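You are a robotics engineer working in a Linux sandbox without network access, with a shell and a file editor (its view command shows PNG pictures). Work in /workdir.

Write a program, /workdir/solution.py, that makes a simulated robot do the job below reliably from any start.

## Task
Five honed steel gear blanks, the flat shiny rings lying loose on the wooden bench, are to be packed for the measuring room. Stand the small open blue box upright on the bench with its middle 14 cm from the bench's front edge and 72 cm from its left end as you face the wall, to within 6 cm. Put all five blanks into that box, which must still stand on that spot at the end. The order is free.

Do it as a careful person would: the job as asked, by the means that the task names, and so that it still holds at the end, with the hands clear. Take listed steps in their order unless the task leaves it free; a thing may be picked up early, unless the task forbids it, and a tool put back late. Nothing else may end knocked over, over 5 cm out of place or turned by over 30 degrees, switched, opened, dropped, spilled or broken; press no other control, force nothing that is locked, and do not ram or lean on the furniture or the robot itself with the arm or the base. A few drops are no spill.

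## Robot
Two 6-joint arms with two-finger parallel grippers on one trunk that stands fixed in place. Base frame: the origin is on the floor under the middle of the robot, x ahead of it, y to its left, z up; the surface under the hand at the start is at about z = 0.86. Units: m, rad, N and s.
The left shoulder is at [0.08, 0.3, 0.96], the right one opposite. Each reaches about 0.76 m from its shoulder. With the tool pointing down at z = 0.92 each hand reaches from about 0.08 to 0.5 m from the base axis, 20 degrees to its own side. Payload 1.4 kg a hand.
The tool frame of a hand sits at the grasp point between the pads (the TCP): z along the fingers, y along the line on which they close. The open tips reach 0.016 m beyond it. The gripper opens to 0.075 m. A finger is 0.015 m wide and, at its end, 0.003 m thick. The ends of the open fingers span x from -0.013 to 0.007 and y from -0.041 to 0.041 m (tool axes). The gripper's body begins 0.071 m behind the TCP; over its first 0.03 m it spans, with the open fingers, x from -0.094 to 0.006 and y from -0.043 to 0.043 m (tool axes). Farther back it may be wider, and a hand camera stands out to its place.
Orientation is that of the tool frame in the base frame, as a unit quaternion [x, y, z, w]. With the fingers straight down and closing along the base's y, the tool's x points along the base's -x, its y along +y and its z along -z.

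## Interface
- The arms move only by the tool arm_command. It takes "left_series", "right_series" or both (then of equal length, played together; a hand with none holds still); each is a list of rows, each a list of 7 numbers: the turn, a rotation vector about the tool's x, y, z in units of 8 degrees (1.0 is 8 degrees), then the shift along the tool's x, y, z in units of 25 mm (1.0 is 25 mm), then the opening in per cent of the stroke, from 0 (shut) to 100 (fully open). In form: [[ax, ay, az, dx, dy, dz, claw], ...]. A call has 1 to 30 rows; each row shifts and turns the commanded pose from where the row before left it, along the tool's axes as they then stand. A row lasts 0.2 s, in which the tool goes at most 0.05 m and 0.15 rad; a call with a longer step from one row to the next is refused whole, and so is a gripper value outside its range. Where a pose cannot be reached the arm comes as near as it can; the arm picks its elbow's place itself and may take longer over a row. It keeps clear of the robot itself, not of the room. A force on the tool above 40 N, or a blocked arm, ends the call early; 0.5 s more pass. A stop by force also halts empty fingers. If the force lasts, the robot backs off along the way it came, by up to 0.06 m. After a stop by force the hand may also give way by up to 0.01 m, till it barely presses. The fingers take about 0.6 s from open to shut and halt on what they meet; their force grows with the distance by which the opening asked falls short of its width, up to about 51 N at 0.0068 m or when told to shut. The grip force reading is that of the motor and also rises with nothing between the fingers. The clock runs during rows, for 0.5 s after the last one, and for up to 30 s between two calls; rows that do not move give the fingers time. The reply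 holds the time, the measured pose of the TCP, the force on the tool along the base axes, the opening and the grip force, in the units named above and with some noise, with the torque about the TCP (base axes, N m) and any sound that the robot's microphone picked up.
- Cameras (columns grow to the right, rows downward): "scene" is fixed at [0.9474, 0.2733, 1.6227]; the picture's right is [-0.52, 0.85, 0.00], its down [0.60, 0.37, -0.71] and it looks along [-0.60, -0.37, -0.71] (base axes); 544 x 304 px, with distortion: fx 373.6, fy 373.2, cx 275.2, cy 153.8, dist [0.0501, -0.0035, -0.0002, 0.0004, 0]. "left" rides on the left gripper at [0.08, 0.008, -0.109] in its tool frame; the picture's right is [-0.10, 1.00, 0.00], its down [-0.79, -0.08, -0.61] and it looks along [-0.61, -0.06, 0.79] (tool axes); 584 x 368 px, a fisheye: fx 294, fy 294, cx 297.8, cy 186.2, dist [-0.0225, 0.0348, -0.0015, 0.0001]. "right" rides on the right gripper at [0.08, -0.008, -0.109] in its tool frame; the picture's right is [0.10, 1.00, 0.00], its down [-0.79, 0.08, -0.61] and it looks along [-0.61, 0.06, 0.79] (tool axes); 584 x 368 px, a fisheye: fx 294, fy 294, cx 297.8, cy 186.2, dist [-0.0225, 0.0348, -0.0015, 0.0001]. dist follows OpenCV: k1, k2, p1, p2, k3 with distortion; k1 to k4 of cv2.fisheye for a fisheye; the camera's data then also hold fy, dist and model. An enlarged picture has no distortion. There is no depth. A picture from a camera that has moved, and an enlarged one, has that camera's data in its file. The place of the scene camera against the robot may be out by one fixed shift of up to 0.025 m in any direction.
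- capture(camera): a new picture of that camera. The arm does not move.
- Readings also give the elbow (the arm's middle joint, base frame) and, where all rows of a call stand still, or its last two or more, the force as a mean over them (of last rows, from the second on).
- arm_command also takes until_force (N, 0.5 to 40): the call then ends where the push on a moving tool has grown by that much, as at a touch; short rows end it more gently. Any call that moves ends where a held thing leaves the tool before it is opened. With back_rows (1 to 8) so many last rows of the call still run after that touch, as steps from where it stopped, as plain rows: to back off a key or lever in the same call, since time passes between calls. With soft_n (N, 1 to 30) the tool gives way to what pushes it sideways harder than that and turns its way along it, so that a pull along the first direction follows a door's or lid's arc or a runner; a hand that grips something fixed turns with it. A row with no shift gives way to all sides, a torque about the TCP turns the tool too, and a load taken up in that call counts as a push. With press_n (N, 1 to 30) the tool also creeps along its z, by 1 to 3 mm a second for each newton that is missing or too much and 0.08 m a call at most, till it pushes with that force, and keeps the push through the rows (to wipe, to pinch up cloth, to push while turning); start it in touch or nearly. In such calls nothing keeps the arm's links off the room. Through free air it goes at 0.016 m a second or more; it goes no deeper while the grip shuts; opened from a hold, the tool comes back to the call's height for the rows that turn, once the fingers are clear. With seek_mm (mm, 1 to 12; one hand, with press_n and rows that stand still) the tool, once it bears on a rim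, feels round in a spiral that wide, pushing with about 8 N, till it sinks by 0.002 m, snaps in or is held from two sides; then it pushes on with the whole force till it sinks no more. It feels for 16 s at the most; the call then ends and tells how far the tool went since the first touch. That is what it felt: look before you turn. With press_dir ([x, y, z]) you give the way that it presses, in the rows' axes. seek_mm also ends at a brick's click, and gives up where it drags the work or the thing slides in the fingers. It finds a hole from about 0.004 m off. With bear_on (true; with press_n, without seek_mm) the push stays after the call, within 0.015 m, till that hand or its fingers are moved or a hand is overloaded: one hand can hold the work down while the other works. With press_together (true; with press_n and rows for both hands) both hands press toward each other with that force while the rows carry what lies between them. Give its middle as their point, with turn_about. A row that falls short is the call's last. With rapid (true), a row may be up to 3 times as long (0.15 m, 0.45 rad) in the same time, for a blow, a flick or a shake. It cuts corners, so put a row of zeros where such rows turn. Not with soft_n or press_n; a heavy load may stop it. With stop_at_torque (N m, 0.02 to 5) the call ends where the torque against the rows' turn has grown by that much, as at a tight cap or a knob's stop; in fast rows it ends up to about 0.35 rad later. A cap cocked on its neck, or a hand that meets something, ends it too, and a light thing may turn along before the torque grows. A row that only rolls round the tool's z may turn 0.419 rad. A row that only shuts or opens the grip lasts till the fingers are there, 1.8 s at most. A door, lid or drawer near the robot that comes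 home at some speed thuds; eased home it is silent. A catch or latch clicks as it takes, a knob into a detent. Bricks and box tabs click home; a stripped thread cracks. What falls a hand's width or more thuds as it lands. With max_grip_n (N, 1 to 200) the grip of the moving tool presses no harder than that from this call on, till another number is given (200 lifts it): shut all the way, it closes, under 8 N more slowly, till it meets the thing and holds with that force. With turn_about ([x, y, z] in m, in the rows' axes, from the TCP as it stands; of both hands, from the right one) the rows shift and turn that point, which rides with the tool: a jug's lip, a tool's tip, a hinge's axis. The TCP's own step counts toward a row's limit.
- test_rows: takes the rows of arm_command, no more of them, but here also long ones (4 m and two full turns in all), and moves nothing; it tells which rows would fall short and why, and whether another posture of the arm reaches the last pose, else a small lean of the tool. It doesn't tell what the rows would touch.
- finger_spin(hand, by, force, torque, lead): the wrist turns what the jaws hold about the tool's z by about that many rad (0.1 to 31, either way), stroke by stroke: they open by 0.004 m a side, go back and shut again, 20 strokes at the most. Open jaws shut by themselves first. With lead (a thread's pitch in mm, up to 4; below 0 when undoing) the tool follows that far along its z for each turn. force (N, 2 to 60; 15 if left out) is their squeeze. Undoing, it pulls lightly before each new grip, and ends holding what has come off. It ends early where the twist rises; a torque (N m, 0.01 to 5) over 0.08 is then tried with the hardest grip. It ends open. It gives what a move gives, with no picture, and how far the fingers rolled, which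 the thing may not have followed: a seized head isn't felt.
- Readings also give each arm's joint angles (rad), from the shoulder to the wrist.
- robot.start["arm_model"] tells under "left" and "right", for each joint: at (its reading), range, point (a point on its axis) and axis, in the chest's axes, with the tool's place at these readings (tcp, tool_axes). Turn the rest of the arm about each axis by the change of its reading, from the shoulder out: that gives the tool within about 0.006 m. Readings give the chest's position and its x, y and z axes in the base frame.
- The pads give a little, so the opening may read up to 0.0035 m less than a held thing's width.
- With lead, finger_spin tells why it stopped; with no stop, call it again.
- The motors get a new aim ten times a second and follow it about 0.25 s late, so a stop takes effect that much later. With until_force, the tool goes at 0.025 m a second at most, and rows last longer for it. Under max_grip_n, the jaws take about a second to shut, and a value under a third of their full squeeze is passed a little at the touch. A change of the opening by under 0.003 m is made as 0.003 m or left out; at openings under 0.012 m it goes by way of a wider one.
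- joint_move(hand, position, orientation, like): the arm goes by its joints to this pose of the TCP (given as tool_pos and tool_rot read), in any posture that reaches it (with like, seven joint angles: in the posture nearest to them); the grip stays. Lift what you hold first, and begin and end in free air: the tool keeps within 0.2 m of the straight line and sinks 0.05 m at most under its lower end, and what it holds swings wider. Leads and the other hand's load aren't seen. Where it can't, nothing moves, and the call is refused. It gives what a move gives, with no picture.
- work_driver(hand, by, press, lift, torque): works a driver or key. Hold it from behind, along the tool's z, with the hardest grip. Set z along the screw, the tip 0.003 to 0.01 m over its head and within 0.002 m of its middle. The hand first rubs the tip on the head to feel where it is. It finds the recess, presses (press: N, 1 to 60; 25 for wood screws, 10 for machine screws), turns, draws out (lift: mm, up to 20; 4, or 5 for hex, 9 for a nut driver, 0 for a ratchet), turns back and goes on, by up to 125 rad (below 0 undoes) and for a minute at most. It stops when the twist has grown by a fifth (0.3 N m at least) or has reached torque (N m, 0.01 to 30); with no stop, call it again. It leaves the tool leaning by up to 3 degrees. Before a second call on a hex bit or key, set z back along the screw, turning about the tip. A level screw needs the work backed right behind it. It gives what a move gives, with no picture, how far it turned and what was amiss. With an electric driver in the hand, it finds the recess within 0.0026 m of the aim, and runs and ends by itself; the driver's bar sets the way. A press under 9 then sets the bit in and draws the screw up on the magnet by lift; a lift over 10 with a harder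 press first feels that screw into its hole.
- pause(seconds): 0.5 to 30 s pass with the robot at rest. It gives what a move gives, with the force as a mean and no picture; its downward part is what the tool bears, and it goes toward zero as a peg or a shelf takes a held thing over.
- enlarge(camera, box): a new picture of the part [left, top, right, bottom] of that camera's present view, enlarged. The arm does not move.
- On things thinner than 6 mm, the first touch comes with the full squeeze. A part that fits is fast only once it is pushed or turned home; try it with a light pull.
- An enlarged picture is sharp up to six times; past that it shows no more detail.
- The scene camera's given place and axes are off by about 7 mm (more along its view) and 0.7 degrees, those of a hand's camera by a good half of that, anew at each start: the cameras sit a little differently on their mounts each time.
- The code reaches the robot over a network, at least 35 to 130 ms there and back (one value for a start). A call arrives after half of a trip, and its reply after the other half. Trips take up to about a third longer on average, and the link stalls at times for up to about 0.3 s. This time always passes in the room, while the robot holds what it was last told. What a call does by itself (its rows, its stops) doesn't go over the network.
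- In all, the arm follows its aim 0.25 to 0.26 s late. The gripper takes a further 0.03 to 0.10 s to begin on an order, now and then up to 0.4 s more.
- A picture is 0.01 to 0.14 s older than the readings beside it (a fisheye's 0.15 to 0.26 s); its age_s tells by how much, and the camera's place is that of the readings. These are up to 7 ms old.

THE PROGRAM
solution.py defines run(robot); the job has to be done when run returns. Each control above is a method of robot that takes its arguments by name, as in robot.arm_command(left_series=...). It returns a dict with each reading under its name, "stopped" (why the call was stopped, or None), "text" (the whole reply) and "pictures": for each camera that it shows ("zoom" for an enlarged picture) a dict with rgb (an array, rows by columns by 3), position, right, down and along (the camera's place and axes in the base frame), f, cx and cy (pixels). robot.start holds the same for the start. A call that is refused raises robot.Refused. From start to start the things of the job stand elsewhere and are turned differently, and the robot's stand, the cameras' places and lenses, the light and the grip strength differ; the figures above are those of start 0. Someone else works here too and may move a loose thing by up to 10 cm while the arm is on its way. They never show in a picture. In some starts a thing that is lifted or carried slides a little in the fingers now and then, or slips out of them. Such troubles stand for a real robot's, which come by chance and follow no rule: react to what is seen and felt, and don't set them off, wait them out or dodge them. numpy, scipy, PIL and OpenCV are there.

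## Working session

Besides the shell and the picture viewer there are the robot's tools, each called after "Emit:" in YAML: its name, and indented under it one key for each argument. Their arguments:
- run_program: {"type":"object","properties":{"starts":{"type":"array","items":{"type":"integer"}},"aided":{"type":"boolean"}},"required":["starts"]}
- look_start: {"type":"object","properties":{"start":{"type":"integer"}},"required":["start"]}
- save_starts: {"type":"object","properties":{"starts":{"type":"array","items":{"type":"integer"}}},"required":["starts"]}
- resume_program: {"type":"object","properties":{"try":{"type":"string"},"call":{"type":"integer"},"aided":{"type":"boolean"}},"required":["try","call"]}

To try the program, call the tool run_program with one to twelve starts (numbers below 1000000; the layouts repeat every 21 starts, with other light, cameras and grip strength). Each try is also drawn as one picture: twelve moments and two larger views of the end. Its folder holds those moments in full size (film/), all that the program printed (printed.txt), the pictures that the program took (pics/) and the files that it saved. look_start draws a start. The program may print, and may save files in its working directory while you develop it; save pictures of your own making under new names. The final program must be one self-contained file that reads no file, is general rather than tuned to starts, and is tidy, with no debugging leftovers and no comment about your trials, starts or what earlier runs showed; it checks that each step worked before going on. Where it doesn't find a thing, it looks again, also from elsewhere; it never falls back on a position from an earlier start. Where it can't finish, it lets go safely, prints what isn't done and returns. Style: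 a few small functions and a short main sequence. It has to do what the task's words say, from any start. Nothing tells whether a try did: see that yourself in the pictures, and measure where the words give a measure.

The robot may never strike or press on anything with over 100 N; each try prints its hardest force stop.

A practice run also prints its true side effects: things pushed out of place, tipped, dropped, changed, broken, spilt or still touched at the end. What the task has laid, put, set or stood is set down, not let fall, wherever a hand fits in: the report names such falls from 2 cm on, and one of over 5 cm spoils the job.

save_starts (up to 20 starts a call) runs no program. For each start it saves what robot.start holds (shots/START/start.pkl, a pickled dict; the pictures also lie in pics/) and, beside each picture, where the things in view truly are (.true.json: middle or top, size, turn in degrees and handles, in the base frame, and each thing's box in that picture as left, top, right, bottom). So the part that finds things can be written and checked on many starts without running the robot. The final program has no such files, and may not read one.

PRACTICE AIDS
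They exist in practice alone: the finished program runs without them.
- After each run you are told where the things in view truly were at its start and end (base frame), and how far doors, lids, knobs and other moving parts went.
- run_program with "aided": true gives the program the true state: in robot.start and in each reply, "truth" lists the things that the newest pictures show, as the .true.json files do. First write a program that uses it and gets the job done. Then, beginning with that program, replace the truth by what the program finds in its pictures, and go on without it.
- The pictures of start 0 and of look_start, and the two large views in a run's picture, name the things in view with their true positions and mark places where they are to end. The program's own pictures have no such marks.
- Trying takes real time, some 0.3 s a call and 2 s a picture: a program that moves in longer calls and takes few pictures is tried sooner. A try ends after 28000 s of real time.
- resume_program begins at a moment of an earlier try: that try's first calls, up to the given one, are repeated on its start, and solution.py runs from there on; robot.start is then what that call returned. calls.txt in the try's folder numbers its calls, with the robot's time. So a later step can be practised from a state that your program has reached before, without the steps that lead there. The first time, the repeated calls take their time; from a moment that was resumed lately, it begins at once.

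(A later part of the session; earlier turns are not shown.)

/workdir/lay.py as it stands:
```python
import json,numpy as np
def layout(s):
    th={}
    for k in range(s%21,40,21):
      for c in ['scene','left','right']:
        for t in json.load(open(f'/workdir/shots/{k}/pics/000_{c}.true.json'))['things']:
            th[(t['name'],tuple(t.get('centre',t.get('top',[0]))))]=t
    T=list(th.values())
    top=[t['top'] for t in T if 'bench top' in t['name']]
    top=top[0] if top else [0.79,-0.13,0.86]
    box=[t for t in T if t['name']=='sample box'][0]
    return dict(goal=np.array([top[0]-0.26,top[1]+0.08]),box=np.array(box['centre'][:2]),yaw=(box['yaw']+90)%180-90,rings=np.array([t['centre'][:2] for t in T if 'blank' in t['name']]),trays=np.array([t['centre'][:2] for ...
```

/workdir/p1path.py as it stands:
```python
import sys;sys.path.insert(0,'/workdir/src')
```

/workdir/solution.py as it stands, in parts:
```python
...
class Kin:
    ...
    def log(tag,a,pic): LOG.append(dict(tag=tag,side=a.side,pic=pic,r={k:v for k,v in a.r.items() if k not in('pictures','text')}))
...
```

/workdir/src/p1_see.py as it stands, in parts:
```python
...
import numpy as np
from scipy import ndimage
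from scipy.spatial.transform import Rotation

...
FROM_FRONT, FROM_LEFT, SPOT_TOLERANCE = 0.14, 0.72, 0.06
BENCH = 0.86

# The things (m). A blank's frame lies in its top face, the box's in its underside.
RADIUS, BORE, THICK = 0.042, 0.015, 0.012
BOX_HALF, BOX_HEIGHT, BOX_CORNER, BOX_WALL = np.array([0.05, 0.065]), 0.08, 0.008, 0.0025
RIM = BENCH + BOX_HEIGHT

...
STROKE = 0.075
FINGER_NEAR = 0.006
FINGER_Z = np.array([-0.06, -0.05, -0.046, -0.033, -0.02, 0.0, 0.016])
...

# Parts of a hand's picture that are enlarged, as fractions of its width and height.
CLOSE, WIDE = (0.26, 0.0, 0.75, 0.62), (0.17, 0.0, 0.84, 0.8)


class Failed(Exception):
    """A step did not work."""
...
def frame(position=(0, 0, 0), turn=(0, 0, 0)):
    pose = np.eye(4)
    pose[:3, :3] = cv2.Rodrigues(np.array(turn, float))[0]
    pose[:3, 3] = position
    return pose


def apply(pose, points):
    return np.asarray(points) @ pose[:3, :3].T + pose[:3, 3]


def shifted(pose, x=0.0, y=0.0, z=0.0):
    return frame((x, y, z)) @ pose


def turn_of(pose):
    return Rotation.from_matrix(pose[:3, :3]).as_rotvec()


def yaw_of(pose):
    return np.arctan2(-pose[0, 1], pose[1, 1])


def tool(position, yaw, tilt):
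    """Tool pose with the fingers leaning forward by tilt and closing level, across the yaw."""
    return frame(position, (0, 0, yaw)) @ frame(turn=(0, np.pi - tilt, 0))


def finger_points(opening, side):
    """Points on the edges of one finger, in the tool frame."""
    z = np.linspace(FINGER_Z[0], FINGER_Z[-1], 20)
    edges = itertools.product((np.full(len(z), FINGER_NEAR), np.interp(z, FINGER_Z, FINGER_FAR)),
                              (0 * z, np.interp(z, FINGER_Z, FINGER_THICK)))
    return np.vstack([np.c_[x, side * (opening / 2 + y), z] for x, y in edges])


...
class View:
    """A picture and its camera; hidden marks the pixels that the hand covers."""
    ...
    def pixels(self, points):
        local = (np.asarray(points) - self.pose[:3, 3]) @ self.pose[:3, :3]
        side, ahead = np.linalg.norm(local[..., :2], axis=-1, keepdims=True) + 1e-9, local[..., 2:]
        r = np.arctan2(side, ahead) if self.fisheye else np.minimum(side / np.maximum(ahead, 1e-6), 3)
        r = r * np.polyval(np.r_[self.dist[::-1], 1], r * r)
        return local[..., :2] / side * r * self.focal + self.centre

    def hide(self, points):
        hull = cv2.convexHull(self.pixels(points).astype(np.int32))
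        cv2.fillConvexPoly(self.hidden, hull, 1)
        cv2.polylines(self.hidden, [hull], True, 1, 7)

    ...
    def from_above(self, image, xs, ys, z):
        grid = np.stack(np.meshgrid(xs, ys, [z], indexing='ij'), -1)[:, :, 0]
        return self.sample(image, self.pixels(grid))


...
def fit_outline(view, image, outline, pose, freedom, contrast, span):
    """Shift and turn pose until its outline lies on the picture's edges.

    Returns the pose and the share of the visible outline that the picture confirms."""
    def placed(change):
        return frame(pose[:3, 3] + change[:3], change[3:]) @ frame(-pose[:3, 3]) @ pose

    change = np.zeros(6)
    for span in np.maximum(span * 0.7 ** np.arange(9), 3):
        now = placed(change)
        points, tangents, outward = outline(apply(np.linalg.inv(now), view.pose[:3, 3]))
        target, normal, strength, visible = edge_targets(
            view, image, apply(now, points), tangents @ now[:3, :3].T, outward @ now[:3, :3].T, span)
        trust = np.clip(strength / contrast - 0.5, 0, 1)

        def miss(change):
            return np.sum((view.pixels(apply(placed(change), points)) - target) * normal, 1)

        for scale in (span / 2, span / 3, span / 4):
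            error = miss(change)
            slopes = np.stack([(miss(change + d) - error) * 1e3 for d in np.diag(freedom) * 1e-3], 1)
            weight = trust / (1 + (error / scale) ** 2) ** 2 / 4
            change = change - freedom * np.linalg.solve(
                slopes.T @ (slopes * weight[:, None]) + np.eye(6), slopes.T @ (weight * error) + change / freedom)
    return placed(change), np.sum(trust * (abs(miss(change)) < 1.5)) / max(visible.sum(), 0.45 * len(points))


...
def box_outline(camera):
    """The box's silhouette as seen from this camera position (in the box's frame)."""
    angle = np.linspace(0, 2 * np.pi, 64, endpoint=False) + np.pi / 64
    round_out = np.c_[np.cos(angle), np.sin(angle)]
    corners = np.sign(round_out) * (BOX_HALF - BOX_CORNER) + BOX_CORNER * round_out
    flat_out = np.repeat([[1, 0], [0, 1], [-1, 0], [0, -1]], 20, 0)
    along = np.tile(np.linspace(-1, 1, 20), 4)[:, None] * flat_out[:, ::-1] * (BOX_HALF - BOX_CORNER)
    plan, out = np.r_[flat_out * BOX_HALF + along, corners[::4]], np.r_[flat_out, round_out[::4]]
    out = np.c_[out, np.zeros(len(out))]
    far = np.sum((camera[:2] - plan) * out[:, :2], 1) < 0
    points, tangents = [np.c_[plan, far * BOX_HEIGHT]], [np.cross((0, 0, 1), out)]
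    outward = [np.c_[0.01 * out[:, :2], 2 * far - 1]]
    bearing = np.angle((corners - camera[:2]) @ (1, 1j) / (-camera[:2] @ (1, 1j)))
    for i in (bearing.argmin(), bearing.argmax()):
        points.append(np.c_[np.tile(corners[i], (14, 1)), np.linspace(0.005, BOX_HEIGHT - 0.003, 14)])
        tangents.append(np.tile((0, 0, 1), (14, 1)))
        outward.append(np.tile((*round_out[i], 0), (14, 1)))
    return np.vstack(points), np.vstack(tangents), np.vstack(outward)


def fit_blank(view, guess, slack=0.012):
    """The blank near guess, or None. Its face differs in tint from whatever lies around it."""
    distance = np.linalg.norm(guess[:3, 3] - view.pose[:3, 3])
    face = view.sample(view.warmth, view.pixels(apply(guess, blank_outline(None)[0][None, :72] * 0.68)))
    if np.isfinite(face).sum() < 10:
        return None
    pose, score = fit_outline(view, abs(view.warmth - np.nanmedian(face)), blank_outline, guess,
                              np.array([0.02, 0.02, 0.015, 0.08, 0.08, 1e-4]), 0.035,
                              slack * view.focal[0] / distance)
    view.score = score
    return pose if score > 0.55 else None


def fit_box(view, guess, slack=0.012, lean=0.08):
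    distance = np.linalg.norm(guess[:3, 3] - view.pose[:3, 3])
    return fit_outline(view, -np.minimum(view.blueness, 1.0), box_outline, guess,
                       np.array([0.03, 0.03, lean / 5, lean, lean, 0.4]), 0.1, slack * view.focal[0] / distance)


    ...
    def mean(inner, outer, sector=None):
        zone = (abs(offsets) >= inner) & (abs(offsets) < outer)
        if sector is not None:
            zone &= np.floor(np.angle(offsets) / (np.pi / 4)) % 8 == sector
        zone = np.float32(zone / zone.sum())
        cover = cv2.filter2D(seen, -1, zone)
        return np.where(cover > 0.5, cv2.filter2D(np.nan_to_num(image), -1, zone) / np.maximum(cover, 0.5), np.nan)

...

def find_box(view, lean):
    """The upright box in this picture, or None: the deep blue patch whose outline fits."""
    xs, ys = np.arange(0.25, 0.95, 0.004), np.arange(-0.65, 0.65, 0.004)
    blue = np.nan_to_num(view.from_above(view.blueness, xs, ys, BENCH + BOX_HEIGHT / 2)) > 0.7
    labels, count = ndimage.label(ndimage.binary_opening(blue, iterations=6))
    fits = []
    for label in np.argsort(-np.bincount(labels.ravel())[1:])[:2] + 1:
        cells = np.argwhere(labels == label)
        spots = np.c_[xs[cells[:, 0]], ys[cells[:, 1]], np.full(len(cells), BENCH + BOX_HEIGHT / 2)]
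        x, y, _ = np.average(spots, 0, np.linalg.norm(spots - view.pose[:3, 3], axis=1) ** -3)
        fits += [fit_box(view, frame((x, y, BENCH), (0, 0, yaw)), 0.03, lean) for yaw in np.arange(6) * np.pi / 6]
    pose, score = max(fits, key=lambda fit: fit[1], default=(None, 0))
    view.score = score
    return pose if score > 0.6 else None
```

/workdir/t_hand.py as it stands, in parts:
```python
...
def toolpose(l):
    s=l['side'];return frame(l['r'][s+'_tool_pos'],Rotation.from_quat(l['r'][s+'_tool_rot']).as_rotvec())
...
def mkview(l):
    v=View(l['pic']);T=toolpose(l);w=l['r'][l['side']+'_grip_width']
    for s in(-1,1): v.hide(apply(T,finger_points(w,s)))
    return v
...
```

View /workdir/viz/a.png

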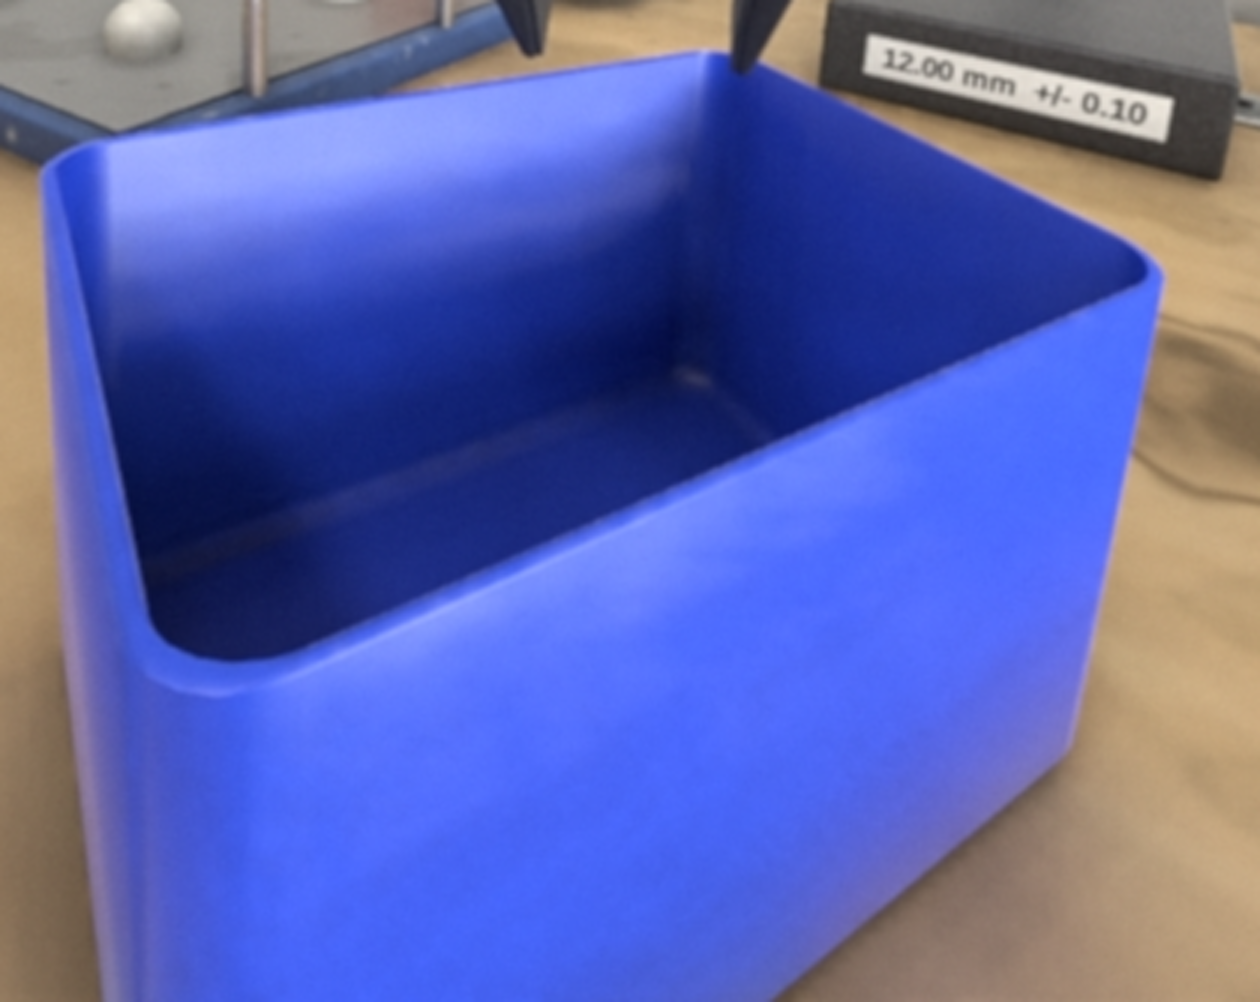

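View /workdir/viz/b.png

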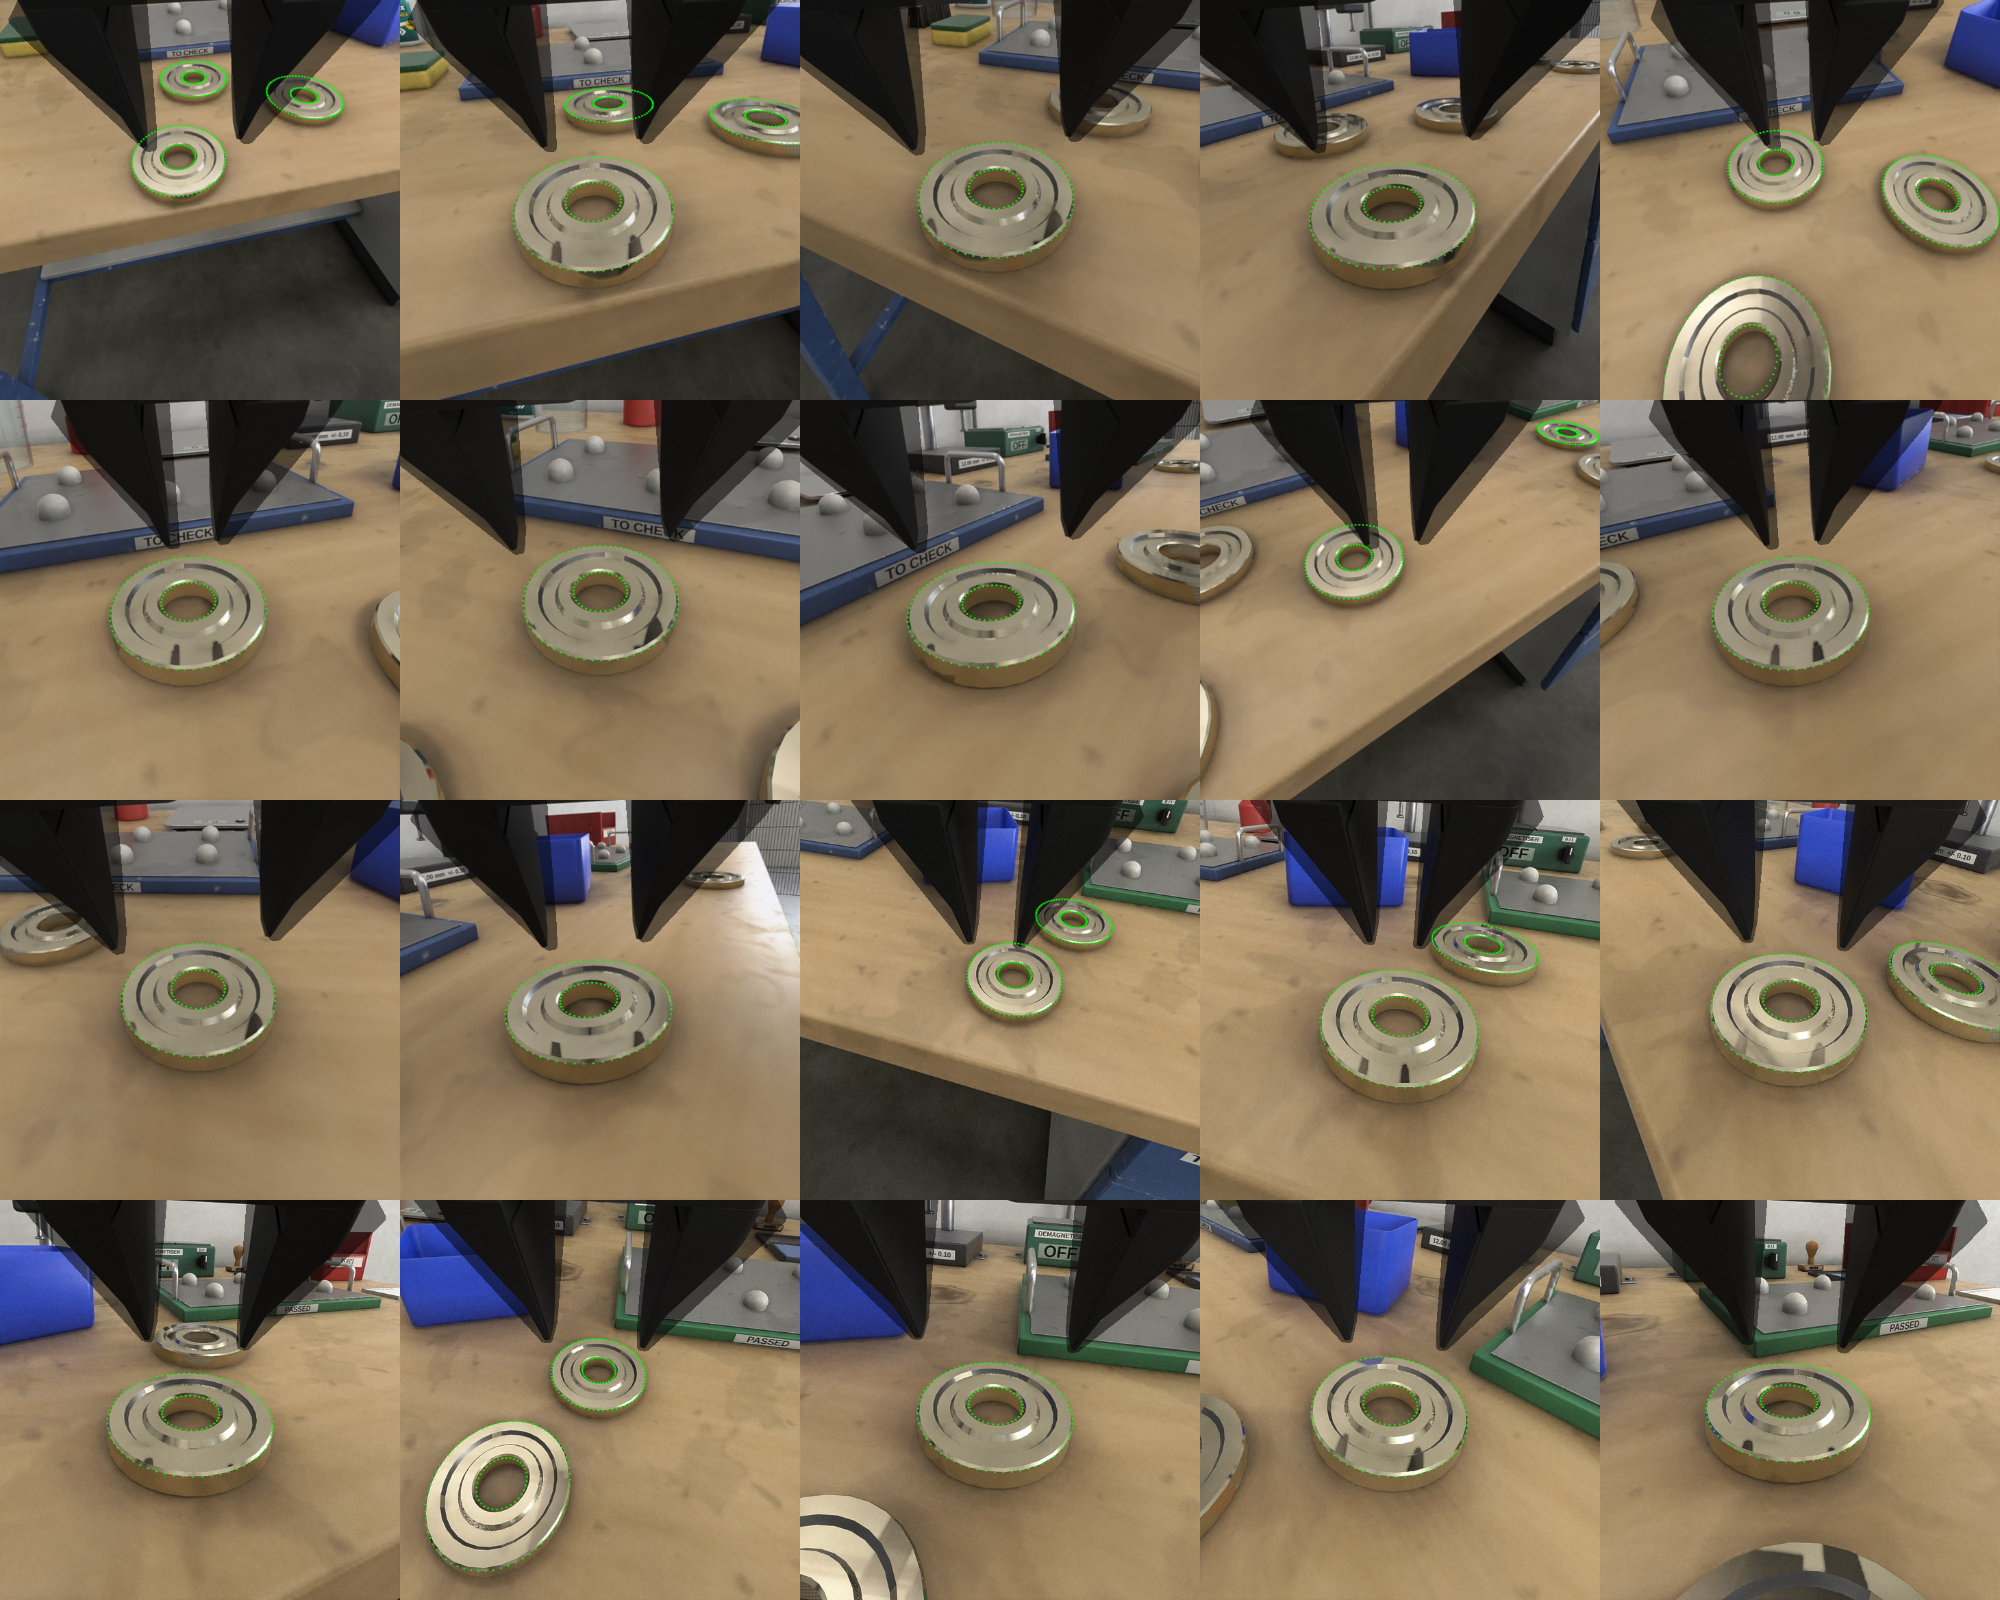

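```bash
cd /workdir && python - <<'E'
import pickle,numpy as np
np.set_printoptions(precision=3,suppress=True,linewidth=200)
d=pickle.load(open('shots/0/start.pkl','rb'))
print(d.keys());m=d['arm_model']['left']
for k,v in m.items():print(k,v)
print({k:(v if k!='rgb' else v.shape) for k,v in d['pictures']['left'].items()})
import collections
c=collections.Counter()
for s in range(40):
    d=pickle.load(open(f'shots/{s}/start.pkl','rb'))
    c[(d['pictures']['left']['rgb'].shape,d['pictures']['scene']['rgb'].shape,tuple(d['chest position']))]+=1
    if s<8: print(d['left_tool_pos'],d['right_tool_pos'],d['pictures']['left']['f'],d['pictures']['left']['cx'],d['pictures']['left']['cy'])
print(c)
E
head -c 1500 runs/004_start7/printed.txt; ls runs/004_start7; tail -5 runs/004_start7/calls.txt | cut -c1-300
```

```text
dict_keys(['stopped', 'text', 'time', 'left_tool_pos', 'left_tool_rot', 'left_contact_force', 'left_ft_torque', 'left_grip_width', 'left_finger_force', 'left_joint angles', 'left_elbow', 'right_tool_pos', 'right_tool_rot', 'right_contact_force', 'right_ft_torque', 'right_grip_width', 'right_finger_force', 'right_joint angles', 'right_elbow', 'chest position', 'chest axes', 'pictures', 'arm_model'])
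at [-0.00175, 0.46496, 0.0, 1.62787, 1.04737, 1.57743, -0.00541]
range [[-2.58309, 3.01942], [-1.53589, 2.05949], [0.0, 0.0], [0.03491, 3.05433], [-1.53589, 1.53589], [0.03491, 3.10669], [-2.05949, 2.05949]]
point [[0.06, 0.3, -0.0409], [0.08, 0.3, 0.0], [0.08, 0.3, 0.0], [0.1984, 0.3002, 0.236], [0.4407, 0.3006, 0.1658], [0.4803, 0.3007, 0.0919], [0.4408, 0.3009, 0.0565]]
axis [[0.0, 0.0, -1.0], [-0.0017, 1.0, 0.0], [0.0, 0.0, 0.0], [-0.0017, 1.0, 0.0], [-0.0017, 1.0, 0.0], [1.0, 0.0017, 0.0014], [-0.0014, -0.0067, 1.0]]
slides [False, False, False, False, False, False, False]
tcp [0.397, 0.3019, -0.0745]
tool_axes [[-1.0, 0.0038, -0.0014], [0.0038, 1.0, 0.0067], [0.0014, 0.0067, -1.0]]
{'position': array([0.317, 0.309, 0.994]), 'right': array([0.102, 0.995, 0.005]), 'down': array([ 0.786, -0.084,  0.612]), 'along': array([ 0.61 , -0.058, -0.791]), 'f': 294.0, 'cx': 297.8, 'cy': 186.2, 'fy': 294.0, 'dist': array([-0.022,  0.035, -0.002,  0.   ]), 'model': 'fisheye', 'age_s': 0.229, 'rgb': (368, 584, 3)}
[0.3969, 0.3019, 0.8856] [0.3071, -0.2976, 0.8843] 294.0 297.8 186.2
[0.3049, 0.3005, 0.8849] [0.3954, -0.2996, 0.8849] 294.0 297.8 186.2
[0.3072, 0.2975, 0.8856] [0.398, -0.3027, 0.8848] 294.0 297.8 186.2
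[0.3991, 0.3006, 0.8846] [0.3054, -0.3001, 0.8843] 294.0 297.8 186.2
[0.3983, 0.2989, 0.8848] [0.3063, -0.3024, 0.8845] 294.0 297.8 186.2
[0.3065, 0.2999, 0.8846] [0.3067, -0.2994, 0.8842] 294.0 297.8 186.2
[0.3054, 0.3001, 0.8859] [0.3986, -0.3031, 0.8854] 294.0 297.8 186.2
[0.3996, 0.3006, 0.886] [0.3962, -0.2994, 0.8849] 294.0 297.8 186.2
Counter({((368, 584, 3), (304, 544, 3), (0.0, -0.0, 0.96)): 5, ((368, 584, 3), (304, 544, 3), (0.0, 0.0, 0.9601)): 4, ((368, 584, 3), (304, 544, 3), (-0.0, 0.0001, 0.96)): 2, ((368, 584, 3), (304, 544, 3), (-0.0, -0.0, 0.9599)): 2, ((368, 584, 3), (304, 544, 3), (-0.0001, 0.0001, 0.9602)): 2, ((368, 584, 3), (304, 544, 3), (-0.0001, 0.0, 0.9599)): 2, ((368, 584, 3), (304, 544, 3), (0.0001, -0.0002, 0.96)): 1, ((368, 584, 3), (304, 544, 3), (0.0001, 0.0002, 0.96)): 1, ((368, 584, 3), (304, 544, 3), (0.0002, -0.0, 0.96)): 1, ((368, 584, 3), (304, 544, 3), (-0.0003, -0.0001, 0.9599)): 1, ((368, 584, 3), (304, 544, 3), (0.0002, -0.0, 0.9598)): 1, ((368, 584, 3), (304, 544, 3), (-0.0001, 0.0001, 0.96)): 1, ((368, 584, 3), (304, 544, 3), (-0.0002, 0.0, 0.9602)): 1, ((368, 584, 3), (304, 544, 3), (-0.0001, 0.0001, 0.9601)): 1, ((368, 584, 3), (304, 544, 3), (-0.0001, 0.0, 0.9601)): 1, ((368, 584, 3), (304, 544, 3), (-0.0, -0.0, 0.9597)): 1, ((368, 584, 3), (304, 544, 3), (0.0, 0.0001, 0.9601)): 1, ((368, 584, 3), (304, 544, 3), (0.0, 0.0, 0.9602)): 1, ((368, 584, 3), (304, 544, 3), (-0.0001, -0.0001, 0.9601)): 1, ((368, 584, 3), (304, 544, 3), (-0.0001, 0.0, 0.96)): 1, ((368, 584, 3), (304, 544, 3), (-0.0001, 0.0002, 0.9601)): 1, ((368, 584, 3), (304, 544, 3), (0.0003, -0.0002, 0.9599)): 1, ((368, 584, 3), (304, 544, 3), (0.0001, 0.0001, 0.96)): 1, ((368, 584, 3), (304, 544, 3), (0.0001, 0.0001, 0.9599)): 1, ((368, 584, 3), (304, 544, 3), (-0.0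, -0.0, 0.9598)): 1, ((368, 584, 3), (304, 544, 3), (-0.0002, 0.0002, 0.9599)): 1, ((368, 584, 3), (304, 544, 3), (-0.0, 0.0002, 0.9599)): 1, ((368, 584, 3), (304, 544, 3), (-0.0001, -0.0001, 0.9599)): 1, ((368, 584, 3), (304, 544, 3), (0.0002, 0.0001, 0.9599)): 1})
left t 1.4 cmd [0.4 0.3 1. ] err [-0.0006  0.0012 -0.0043] [-0.2456  0.7739  0.0731] F [3.1, 1.0, 0.4] w 0.075 0.0 None []
right t 2.9 cmd [ 0.35 -0.3   1.  ] err [ 0.0025 -0.0001 -0.0011] [ 0.2258 -0.1687  0.0398] F [1.8, 0.3, -1.0] w 0.075 0.0 None []
left t 5.3 cmd [0.52 0.1  1.15] err [-0.0124  0.0328 -0.0135] [-1.6771 -1.3916  1.5082] F [-5.4, 3.0, -4.4] w 0.075 0.1 None []
left t 7.1 cmd [0.52 0.1  1.15] err [-0.0019  0.029  -0.0204] [-1.8235 -1.7812  1.4623] F [2.0, -0.7, -1.0] w 0.0265 0.1 None []
left t 9.7 cmd [0.52 0.1  1.15] err [-0.0213  0.0372 -0.0331] [0.4241 3.8308 2.0321] F [5.5, -2.2, 3.3] w 0.0265 0.1 None []
left t 12.3 cmd [0.52 0.1  1.15] err [-0.0221  0.0374 -0.0336] [0.3101 3.7134 2.1542] F [4.9, -1.9, 3.3] w 0.0265 0.0 None []
left t 17.5 cmd [0.52 0.1  1.15] err [-0.0213  0.0356 -0.0301] [0.7318 3.1865 1.6501] F [5.1, -1.3, 6.2] w 0.0265 0.0 None []
left t 20.1 cmd [0.52 0.1  1.15] err [-0.0226  0.0357 -0.0321] [0.7912 3.773  1.2759] F [3.5, -1.9, 3.9] w 0.0265 0.1 None []
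left t 21.8 cmd [0.52 0.1  1.15] err [-0.0225  0.0356 -0.0319] [0.5871 3.5597 1.561 ] F [0.5, -1.3, -0.7] w 0.075 0.0 None []
left t 24.8 cmd [0.4 0.3 1. ] err [-0.0359  0.0314 -0.0219] [-0.033   3.4315  1.5079] F [6.2, 1.7, 2.0] w 0.075 0.0 None []
left t 26.7 cmd [0.344 0.166 0.996] err [-0.032   0.0311 -0.0182] [0.046  3.461  1.6072] F [2.7, 0.0, 0.4] w 0.045 0.1 None []
left t 28.5 cmd [0.414 0.166 0.926] err [-0.0357  0.0336 -0.0179] [0.4337 2.5609 2.1541] F [-1.1, -1.0, 0.8] calls.txt
film
film.png
log.pkl
pics
printed.txt
solution.py
68 76.8 s arm_command
69 76.8 s capture
70 79.4 s arm_command
71 79.5 s capture
72 80.8 s arm_command
```

```bash
cd /workdir && python - <<'E'
s=open('src/p1_see.py').read()
s=s.replace("""BOX_HALF, BOX_HEIGHT, BOX_CORNER, BOX_WALL = np.array([0.05, 0.065]), 0.08, 0.008, 0.0025
""","""BOX_HALF, BOX_HEIGHT, BOX_CORNER, BOX_WALL = np.array([0.05, 0.065]), 0.08, 0.01, 0.003
""")
s=s.replace("points, tangents = [np.c_[plan, far * BOX_HEIGHT]]","points, tangents = [np.c_[plan, np.where(far, BOX_HEIGHT, BOX_WALL)]]")
s=s.replace("np.linspace(0.005, BOX_HEIGHT - 0.003, 14)","np.linspace(0.008, BOX_HEIGHT - 0.003, 14)")
s=s.replace("""# Parts of a hand's picture that are enlarged, as fractions of its width and height.
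CLOSE, WIDE = (0.26, 0.0, 0.75, 0.62), (0.17, 0.0, 0.84, 0.8)
""","""# The arm: its six joints among the readings, and how far friction lets each trail its aim (rad).
JOINTS = [0, 1, 3, 4, 5, 6]
PLAY = np.array([0.0035, 0.009, 0.008, 0.004, 0.0055, 0.0055])
CLEAR = RIM + 0.045

# Parts of a hand's picture that are enlarged, as fractions of its width and height.
TIPS, CLOSE, WIDE = (0.29, 0.19, 0.74, 0.62), (0.26, 0.0, 0.75, 0.62), (0.17, 0.0, 0.84, 0.8)
""")
s=s.replace("""def tool(position, yaw, tilt):""","""def angle_between(a, b):
    return np.arccos(np.clip((np.sum(a[:3, :3] * b[:3, :3]) - 1) / 2, -1, 1))


def distance(a, b):
    \"\"\"Between two poses, in plan.\"\"\"
    return np.linalg.norm(a[:2, 3] - b[:2, 3])


def at_height(pose, z):
    return shifted(pose, z=z - pose[2, 3])


def tool(position, yaw, tilt):""")
s=s.replace("distance = np.linalg.norm(guess[:3, 3] - view.pose[:3, 3])","away = np.linalg.norm(guess[:3, 3] - view.pose[:3, 3])").replace("view.focal[0] / distance","view.focal[0] / away")
s=s.replace("from scipy import ndimage\n","from numpy.linalg import inv\nfrom scipy import ndimage\nfrom scipy.optimize import least_squares\n").replace("np.linalg.inv(now)","inv(now)")
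s=s.replace("""def find_box(view, lean):
    \"\"\"The upright box in this picture, or None: the deep blue patch whose outline fits.\"\"\"""","""def find_box(view, lean, guess=None):
    \"\"\"The upright box in this picture, or None: the deep blue patch whose outline fits.\"\"\"""")
s=s.replace("""    fits = []
""","""    fits = [] if guess is None else [fit_box(view, guess, slack, lean) for slack in (0.008, 0.02)]
""")
s+='''

def find_corner(view):
    """x of the bench's front edge and y of its left end, from a camera that is ahead of the one and
    within the other; None for an end that the picture does not show."""
    x, y, _ = view.pose[:3, 3]
    xs, ys = np.arange(x + 0.01, x + 0.45, 0.002), np.arange(y - 0.2, y + 0.45, 0.002)
    top, underside = (view.from_above(view.warmth, xs, ys, z) for z in (BENCH, BENCH - BENCH_THICK))
    least = np.nanpercentile(top[:, ys < y], 75) - 0.17

    def wood(image):
        labels, _ = ndimage.label(ndimage.binary_opening(np.nan_to_num(image) > least, iterations=2))
        return labels == np.bincount(labels.ravel())[1:].argmax() + 1

    front = np.median(xs[wood(underside).argmax(0)][(ys > y - 0.12) & (ys < y + 0.02)])
    rows = np.flatnonzero((xs > front + 0.02) & (xs < front + 0.2))
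    ends = len(ys) - 1 - wood(top)[rows, ::-1].argmax(1)
    shown = np.isfinite(top[rows, np.minimum(ends + 8, len(ys) - 1)]) & (ends < len(ys) - 8)
    return front, np.median(ys[ends[shown]]) if shown.sum() > 15 else None


def find_tips(views, hand, opening):
    """Pixels of the two fingertips, which stay dark while the bench behind them changes."""
    view = views[-1]
    light = np.max([v.logs.mean(2) for v in views], 0)
    labels, _ = ndimage.label(ndimage.binary_opening(light < np.percentile(light, 70) - 0.6))
    tips = []
    for side in (1, -1):
        tip, root = view.pixels(apply(hand, [(FINGER_NEAR, side * (opening / 2 + y), z)
                                             for y, z in ((0.0015, FINGER_Z[-1]), (0.005, -0.015))]))
        inside = labels[int(root[1]) - 25:int(root[1]) + 25, int(root[0]) - 25:int(root[0]) + 25]
        cells = np.argwhere(labels == np.bincount(inside.ravel(), minlength=2)[1:].argmax() + 1)[:, ::-1]
        way = (tip - root) / np.linalg.norm(tip - root)
        reach = cells @ way
        end = cells[reach > reach.max() - 4].mean(0)
        tips.append(end + way * (reach.max() + 0.5 - end @ way))
    return np.array(tips)
'''
s=s.replace("BENCH = 0.86\n","BENCH, BENCH_THICK = 0.86, 0.04\n")
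open('src/p1_see.py','w').write(s)
E
cat > src/p2_arm.py <<'E'


# ---------------------------------------------------------------- an arm

class Arm:
    """One arm. Its pose is the reading, corrected by what its camera has shown."""

    def __init__(self, robot, side):
        self.robot, self.side, self.sign = robot, side, 1 if side == 'left' else -1
        model, chest = robot.start['arm_model'][side], np.array(robot.start['chest position'])
        self.home, self.axes, self.pivots, limits = (
            np.array(model[key], float)[JOINTS] for key in ('at', 'axis', 'point', 'range'))
        self.pivots += chest
        self.at_home = frame(model['tcp'] + chest, Rotation.from_matrix(np.transpose(model['tool_axes'])).as_rotvec())
        self.low, self.high = (limits + (0.105, -0.105)).T
        self.low[2] = 0.3
        self.lean, self.rise, self.claw = np.eye(4), 0.0, 100
        self.take(robot.start)
        self.aim, self.way = self.joints, np.zeros(6)
        self.camera = apply(inv(self.reading), robot.start['pictures'][side]['position'])
        self.size = robot.start['pictures'][side]['rgb'].shape[1::-1]

    @property
    def pose(self):
        return shifted(self.reading @ self.lean, z=self.rise)

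    def as_read(self, pose):
        return shifted(pose, z=-self.rise) @ inv(self.lean)

    def take(self, reply):
        self.reading = frame(reply[self.side + '_tool_pos'],
                             Rotation.from_quat(reply[self.side + '_tool_rot']).as_rotvec())
        self.joints = self.solve(self.reading, np.array(reply[self.side + '_joint angles'])[JOINTS], 0.2)
        self.opening = reply[self.side + '_grip_width']

    def bearing(self, place):
        return np.arctan2(place[1] - self.pivots[0, 1], place[0] - self.pivots[0, 0])

    def forward(self, joints):
        """The tool's pose at these joint angles, and its Jacobian."""
        pose, pivots, axes = np.eye(4), [], []
        for pivot, axis, angle in zip(self.pivots, self.axes, joints - self.home):
            pivots.append(apply(pose, pivot))
            axes.append(pose[:3, :3] @ axis)
            turn = frame(turn=axis * angle)
            turn[:3, 3] = pivot - turn[:3, :3] @ pivot
            pose = pose @ turn
        pose = pose @ self.at_home
        return pose, np.c_[np.cross(axes, pose[:3, 3] - pivots), axes].T

    def solve(self, pose, joints, spare=0.0):
        """Joint angles for a read pose. Where it is out of reach, the hand leans rather than fall short."""
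        low, high, weight = self.low - spare, self.high + spare, np.repeat((1, 0.03), 3)
        for _ in range(40):
            now, slopes = self.forward(joints)
            error = np.r_[pose[:3, 3] - now[:3, 3], cv2.Rodrigues(pose[:3, :3] @ now[:3, :3].T)[0][:, 0]] * weight
            slopes = slopes * weight[:, None]
            for _ in range(3):
                step = np.linalg.solve(slopes.T @ slopes + 1e-5 * np.eye(6), slopes.T @ error)
                slopes = slopes * np.where(step < 0, joints > low, joints < high)
            joints = np.clip(joints + step / max(1, abs(step).max() / 0.3), low, high)
            if abs(step).max() < 2e-4:
                break
        return joints

    def nearest(self, pose):
        """The pose that the hand would take when sent to this one."""
        joints = self.solve(self.as_read(pose), self.home)
        return shifted(self.forward(joints)[0] @ self.lean, z=self.rise)

    def follow(self, path):
        """Pass through these joint angles, aiming ahead of each by the joint's play and present load."""
        load, last, rows = self.aim - self.joints - PLAY * self.way, self.joints, []
        for joints in path + path[-1:]:
            self.way = np.clip(self.way + (joints - last) / 0.001, -1, 1)
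            aim = joints + load + PLAY * self.way
            step = inv(self.forward(self.aim)[0]) @ self.forward(aim)[0]
            rows.append([*turn_of(step) / np.radians(8), *step[:3, 3] / 0.025, self.claw])
            self.aim, last = aim, joints
        for first in range(0, len(rows), 30):
            self.send(rows[first:first + 30])

    def send(self, rows):
        reply = self.robot.arm_command(**{self.side + '_series': np.array(rows).tolist()})
        self.take(reply)
        if reply['stopped'] or 'out of reach' in reply['text']:
            self.aim, self.way = self.joints, np.zeros(6)
        if reply['stopped']:
            raise Failed(f"the {self.side} arm stopped: {reply['stopped']}")

    def move(self, goal, pace=0.035, within=0.006):
        """Go straight to goal, by at most pace a row, and make up a miss of more than within."""
        start, goal = self.reading, self.as_read(goal)
        shift, turn = goal[:3, 3] - start[:3, 3], turn_of(inv(start) @ goal)
        count = int(1.6 * max(np.linalg.norm(shift) / pace, np.linalg.norm(turn) / 0.11)) + 2
        path = [self.joints]
        for share in (1 - np.cos(np.linspace(0, np.pi, count + 1)[1:])) / 2:
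            path.append(self.solve(shifted(start, *share * shift) @ frame(turn=share * turn), path[-1]))
        self.follow(path[1:])
        for _ in range(3):
            if np.linalg.norm(self.forward(path[-1])[0][:3, 3] - self.reading[:3, 3]) > within:
                self.follow(path[-1:])

    def travel(self, goal):
        """Go to goal by way of a height at which the hand clears all that stands on the bench."""
        if self.pose[2, 3] < CLEAR - 0.01:
            self.move(at_height(self.pose, CLEAR))
        if goal[2, 3] < CLEAR:
            self.move(at_height(goal, CLEAR))
        self.move(goal)

    def park(self):
        self.travel(tool((0.28, 0.44 * self.sign, 1.06), -0.25 * self.sign, np.radians(30)))

    def grip(self, opening):
        self.claw = 100 * min(opening / STROKE, 1)
        self.send([[0, 0, 0, 0, 0, 0, self.claw]] * 3)

    def look(self, part=None):
        """A view from the hand's camera, whole or of an enlarged part."""
        if part:
            box = [int(share * size) for share, size in zip(part, 2 * self.size)]
            view = View(self.robot.enlarge(camera=self.side, box=box)['pictures']['zoom'])
        else:
            view = View(self.robot.capture(camera=self.side)['pictures'][self.side])
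        view.pose = self.pose @ inv(self.reading) @ view.pose
        view.pose[:3, 3] = apply(self.pose, self.camera)
        for side in (1, -1):
            view.hide(apply(self.pose, finger_points(self.opening, side)))
        return view

    def calibrate(self):
        """Find the camera's true seat on the hand from where the open fingertips show."""
        views = []
        for y in (0.36, 0.43):
            self.travel(tool((0.42, y * self.sign, 1.0), 0, np.radians(10)))
            views.append(self.look(TIPS))
        seen = find_tips(views, self.pose, self.opening)
        tips = np.array([(FINGER_NEAR, side * (self.opening / 2 + 0.0015), FINGER_Z[-1]) for side in (1, -1)])
        fit = least_squares(lambda shift: (views[-1].pixels(apply(self.pose, tips - shift)) - seen).ravel(), np.zeros(3))
        if np.linalg.norm(fit.x) > 0.02 or abs(fit.fun).max() > 6:
            raise Failed(f'the {self.side} fingertips do not show clearly')
        self.camera = self.camera + fit.x

    def level_by(self, thing, height):
        """Correct the hand's lean and height by a thing that stands level at this height; returns its pose."""
        in_hand = inv(self.pose) @ thing
        self.lean = self.lean @ frame(turn=np.cross(thing[:3, 2], (0, 0, 1)) @ self.pose[:3, :3])
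        thing = self.pose @ in_hand
        self.rise += height - thing[2, 3]
        return frame((*thing[:2, 3], height), (0, 0, yaw_of(thing)))
E
cat > t_cal.py <<'E'
import p1path
from t_hand import *
ims=[]
for s in (17,18,33,35):
    L=pickle.load(open(f'runs/006_start{s}/log.pkl','rb'));lay=layout(s)
    for l in L:
        if l['tag']=='tips':
            v=View(l['pic']);T=toolpose(l);w=l['r'][l['side']+'_grip_width']
            seen=find_tips([v],T,w)
            tips = np.array([(FINGER_NEAR, side * (w / 2 + 0.0015), FINGER_Z[-1]) for side in (1, -1)])
            fit = least_squares(lambda shift: (v.pixels(apply(T, tips - shift)) - seen).ravel(), np.zeros(3))
            print(s,l['side'],fit.x,fit.fun.round(1),v.focal)
            for p in seen:
                x,y=p.astype(int);im=cv2.resize(l['pic']['rgb'][y-20:y+40,x-30:x+30,::-1],None,fx=4,fy=4,interpolation=cv2.INTER_CUBIC)
                cv2.circle(im,tuple(((p-[x-30,y-20]+0.5)*4).astype(int)),3,(0,255,0),-1);ims.append(im[::-1,::-1])
cv2.imwrite('viz/a.png',np.vstack([np.hstack(ims[i:i+8]) for i in (0,8)]))
for d,s in (('005',1),('005',11),('005',13),('005',26),('006',17),('006',18),('006',33),('006',35)):
    L=pickle.load(open(f'runs/{d}_start{s}/log.pkl','rb'));lay=layout(s)
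    for l in L:
        if l['tag']=='corner' or l['tag']=='rest' and l['side']=='left':
            v=mkview(l);f,e=find_corner(v)
            print(s,v.pose[:3,3],'front err %.3f'%(f-lay['goal'][0]+0.14),'left %.2f err'%(lay['goal'][1]+0.72),e and round(e-lay['goal'][1]-0.72,3))
E
python t_cal.py
```

```text
17 left [0.001  0.0038 0.0008] [ 0.   0.6 -0.  -0.6] [578.4 578.4]
17 right [ 475545.7405  -87374.9209 -780369.0339] [ 182.9   31.  -182.9  -31. ] [578.4 578.4]
18 left [ 0.0065  0.0036 -0.0021] [ 0.   0.1 -0.  -0.1] [578.4 578.4]
18 right [-0.0023  0.0033 -0.0005] [-0.1  1.   0.1 -1. ] [578.4 578.4]
33 left [ 0.0036  0.0022 -0.0087] [ 0.   0.3 -0.  -0.3] [578.4 578.4]
33 right [ 0.0023 -0.0032 -0.008 ] [-0.   0.2  0.  -0.2] [578.4 578.4]
35 left [ 0.0002  0.0015 -0.0095] [ 0.1  1.4 -0.1 -1.5] [578.4 578.4]
35 right [-0.0009  0.0022  0.0035] [ 0.1 -1.1 -0.1  1.1] [578.4 578.4]
1 [0.2791 0.4298 1.084 ] front err 0.015 left 0.67 err 0.004
1 [0.2635 0.5339 1.0832] front err 0.041 left 0.67 err 0.002
1 [0.2575 0.5905 1.0864] front err -0.000 left 0.67 err 0.001
11 [0.2792 0.4324 1.0858] front err 0.066 left 0.82 err None
11 [0.262  0.5317 1.0871] front err 0.091 left 0.82 err 0.02
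11 [0.2589 0.5897 1.0866] front err 0.009 left 0.82 err 0.012
13 [0.2804 0.4322 1.084 ] front err 0.017 left 0.67 err 0.018
13 [0.2615 0.5328 1.0861] front err 0.039 left 0.67 err None
13 [0.2574 0.592  1.0869] front err 0.009 left 0.67 err 0.008
26 [0.2794 0.4324 1.0837] front err 0.064 left 0.72 err 0.022
26 [0.2599 0.5333 1.0842] front err 0.085 left 0.72 err 0.025
26 [0.2573 0.5927 1.0858] front err 0.011 left 0.72 err 0.009
17 [0.1858 0.49   1.1044] front err 0.010 left 0.77 err 0.026
18 [0.1858 0.4913 1.1035] front err -0.002 left 0.72 err -0.029
33 [0.1854 0.4884 1.105 ] front err 0.007 left 0.67 err 0.006
35 [0.1857 0.4907 1.1047] front err 0.017 left 0.77 err 0.021
```

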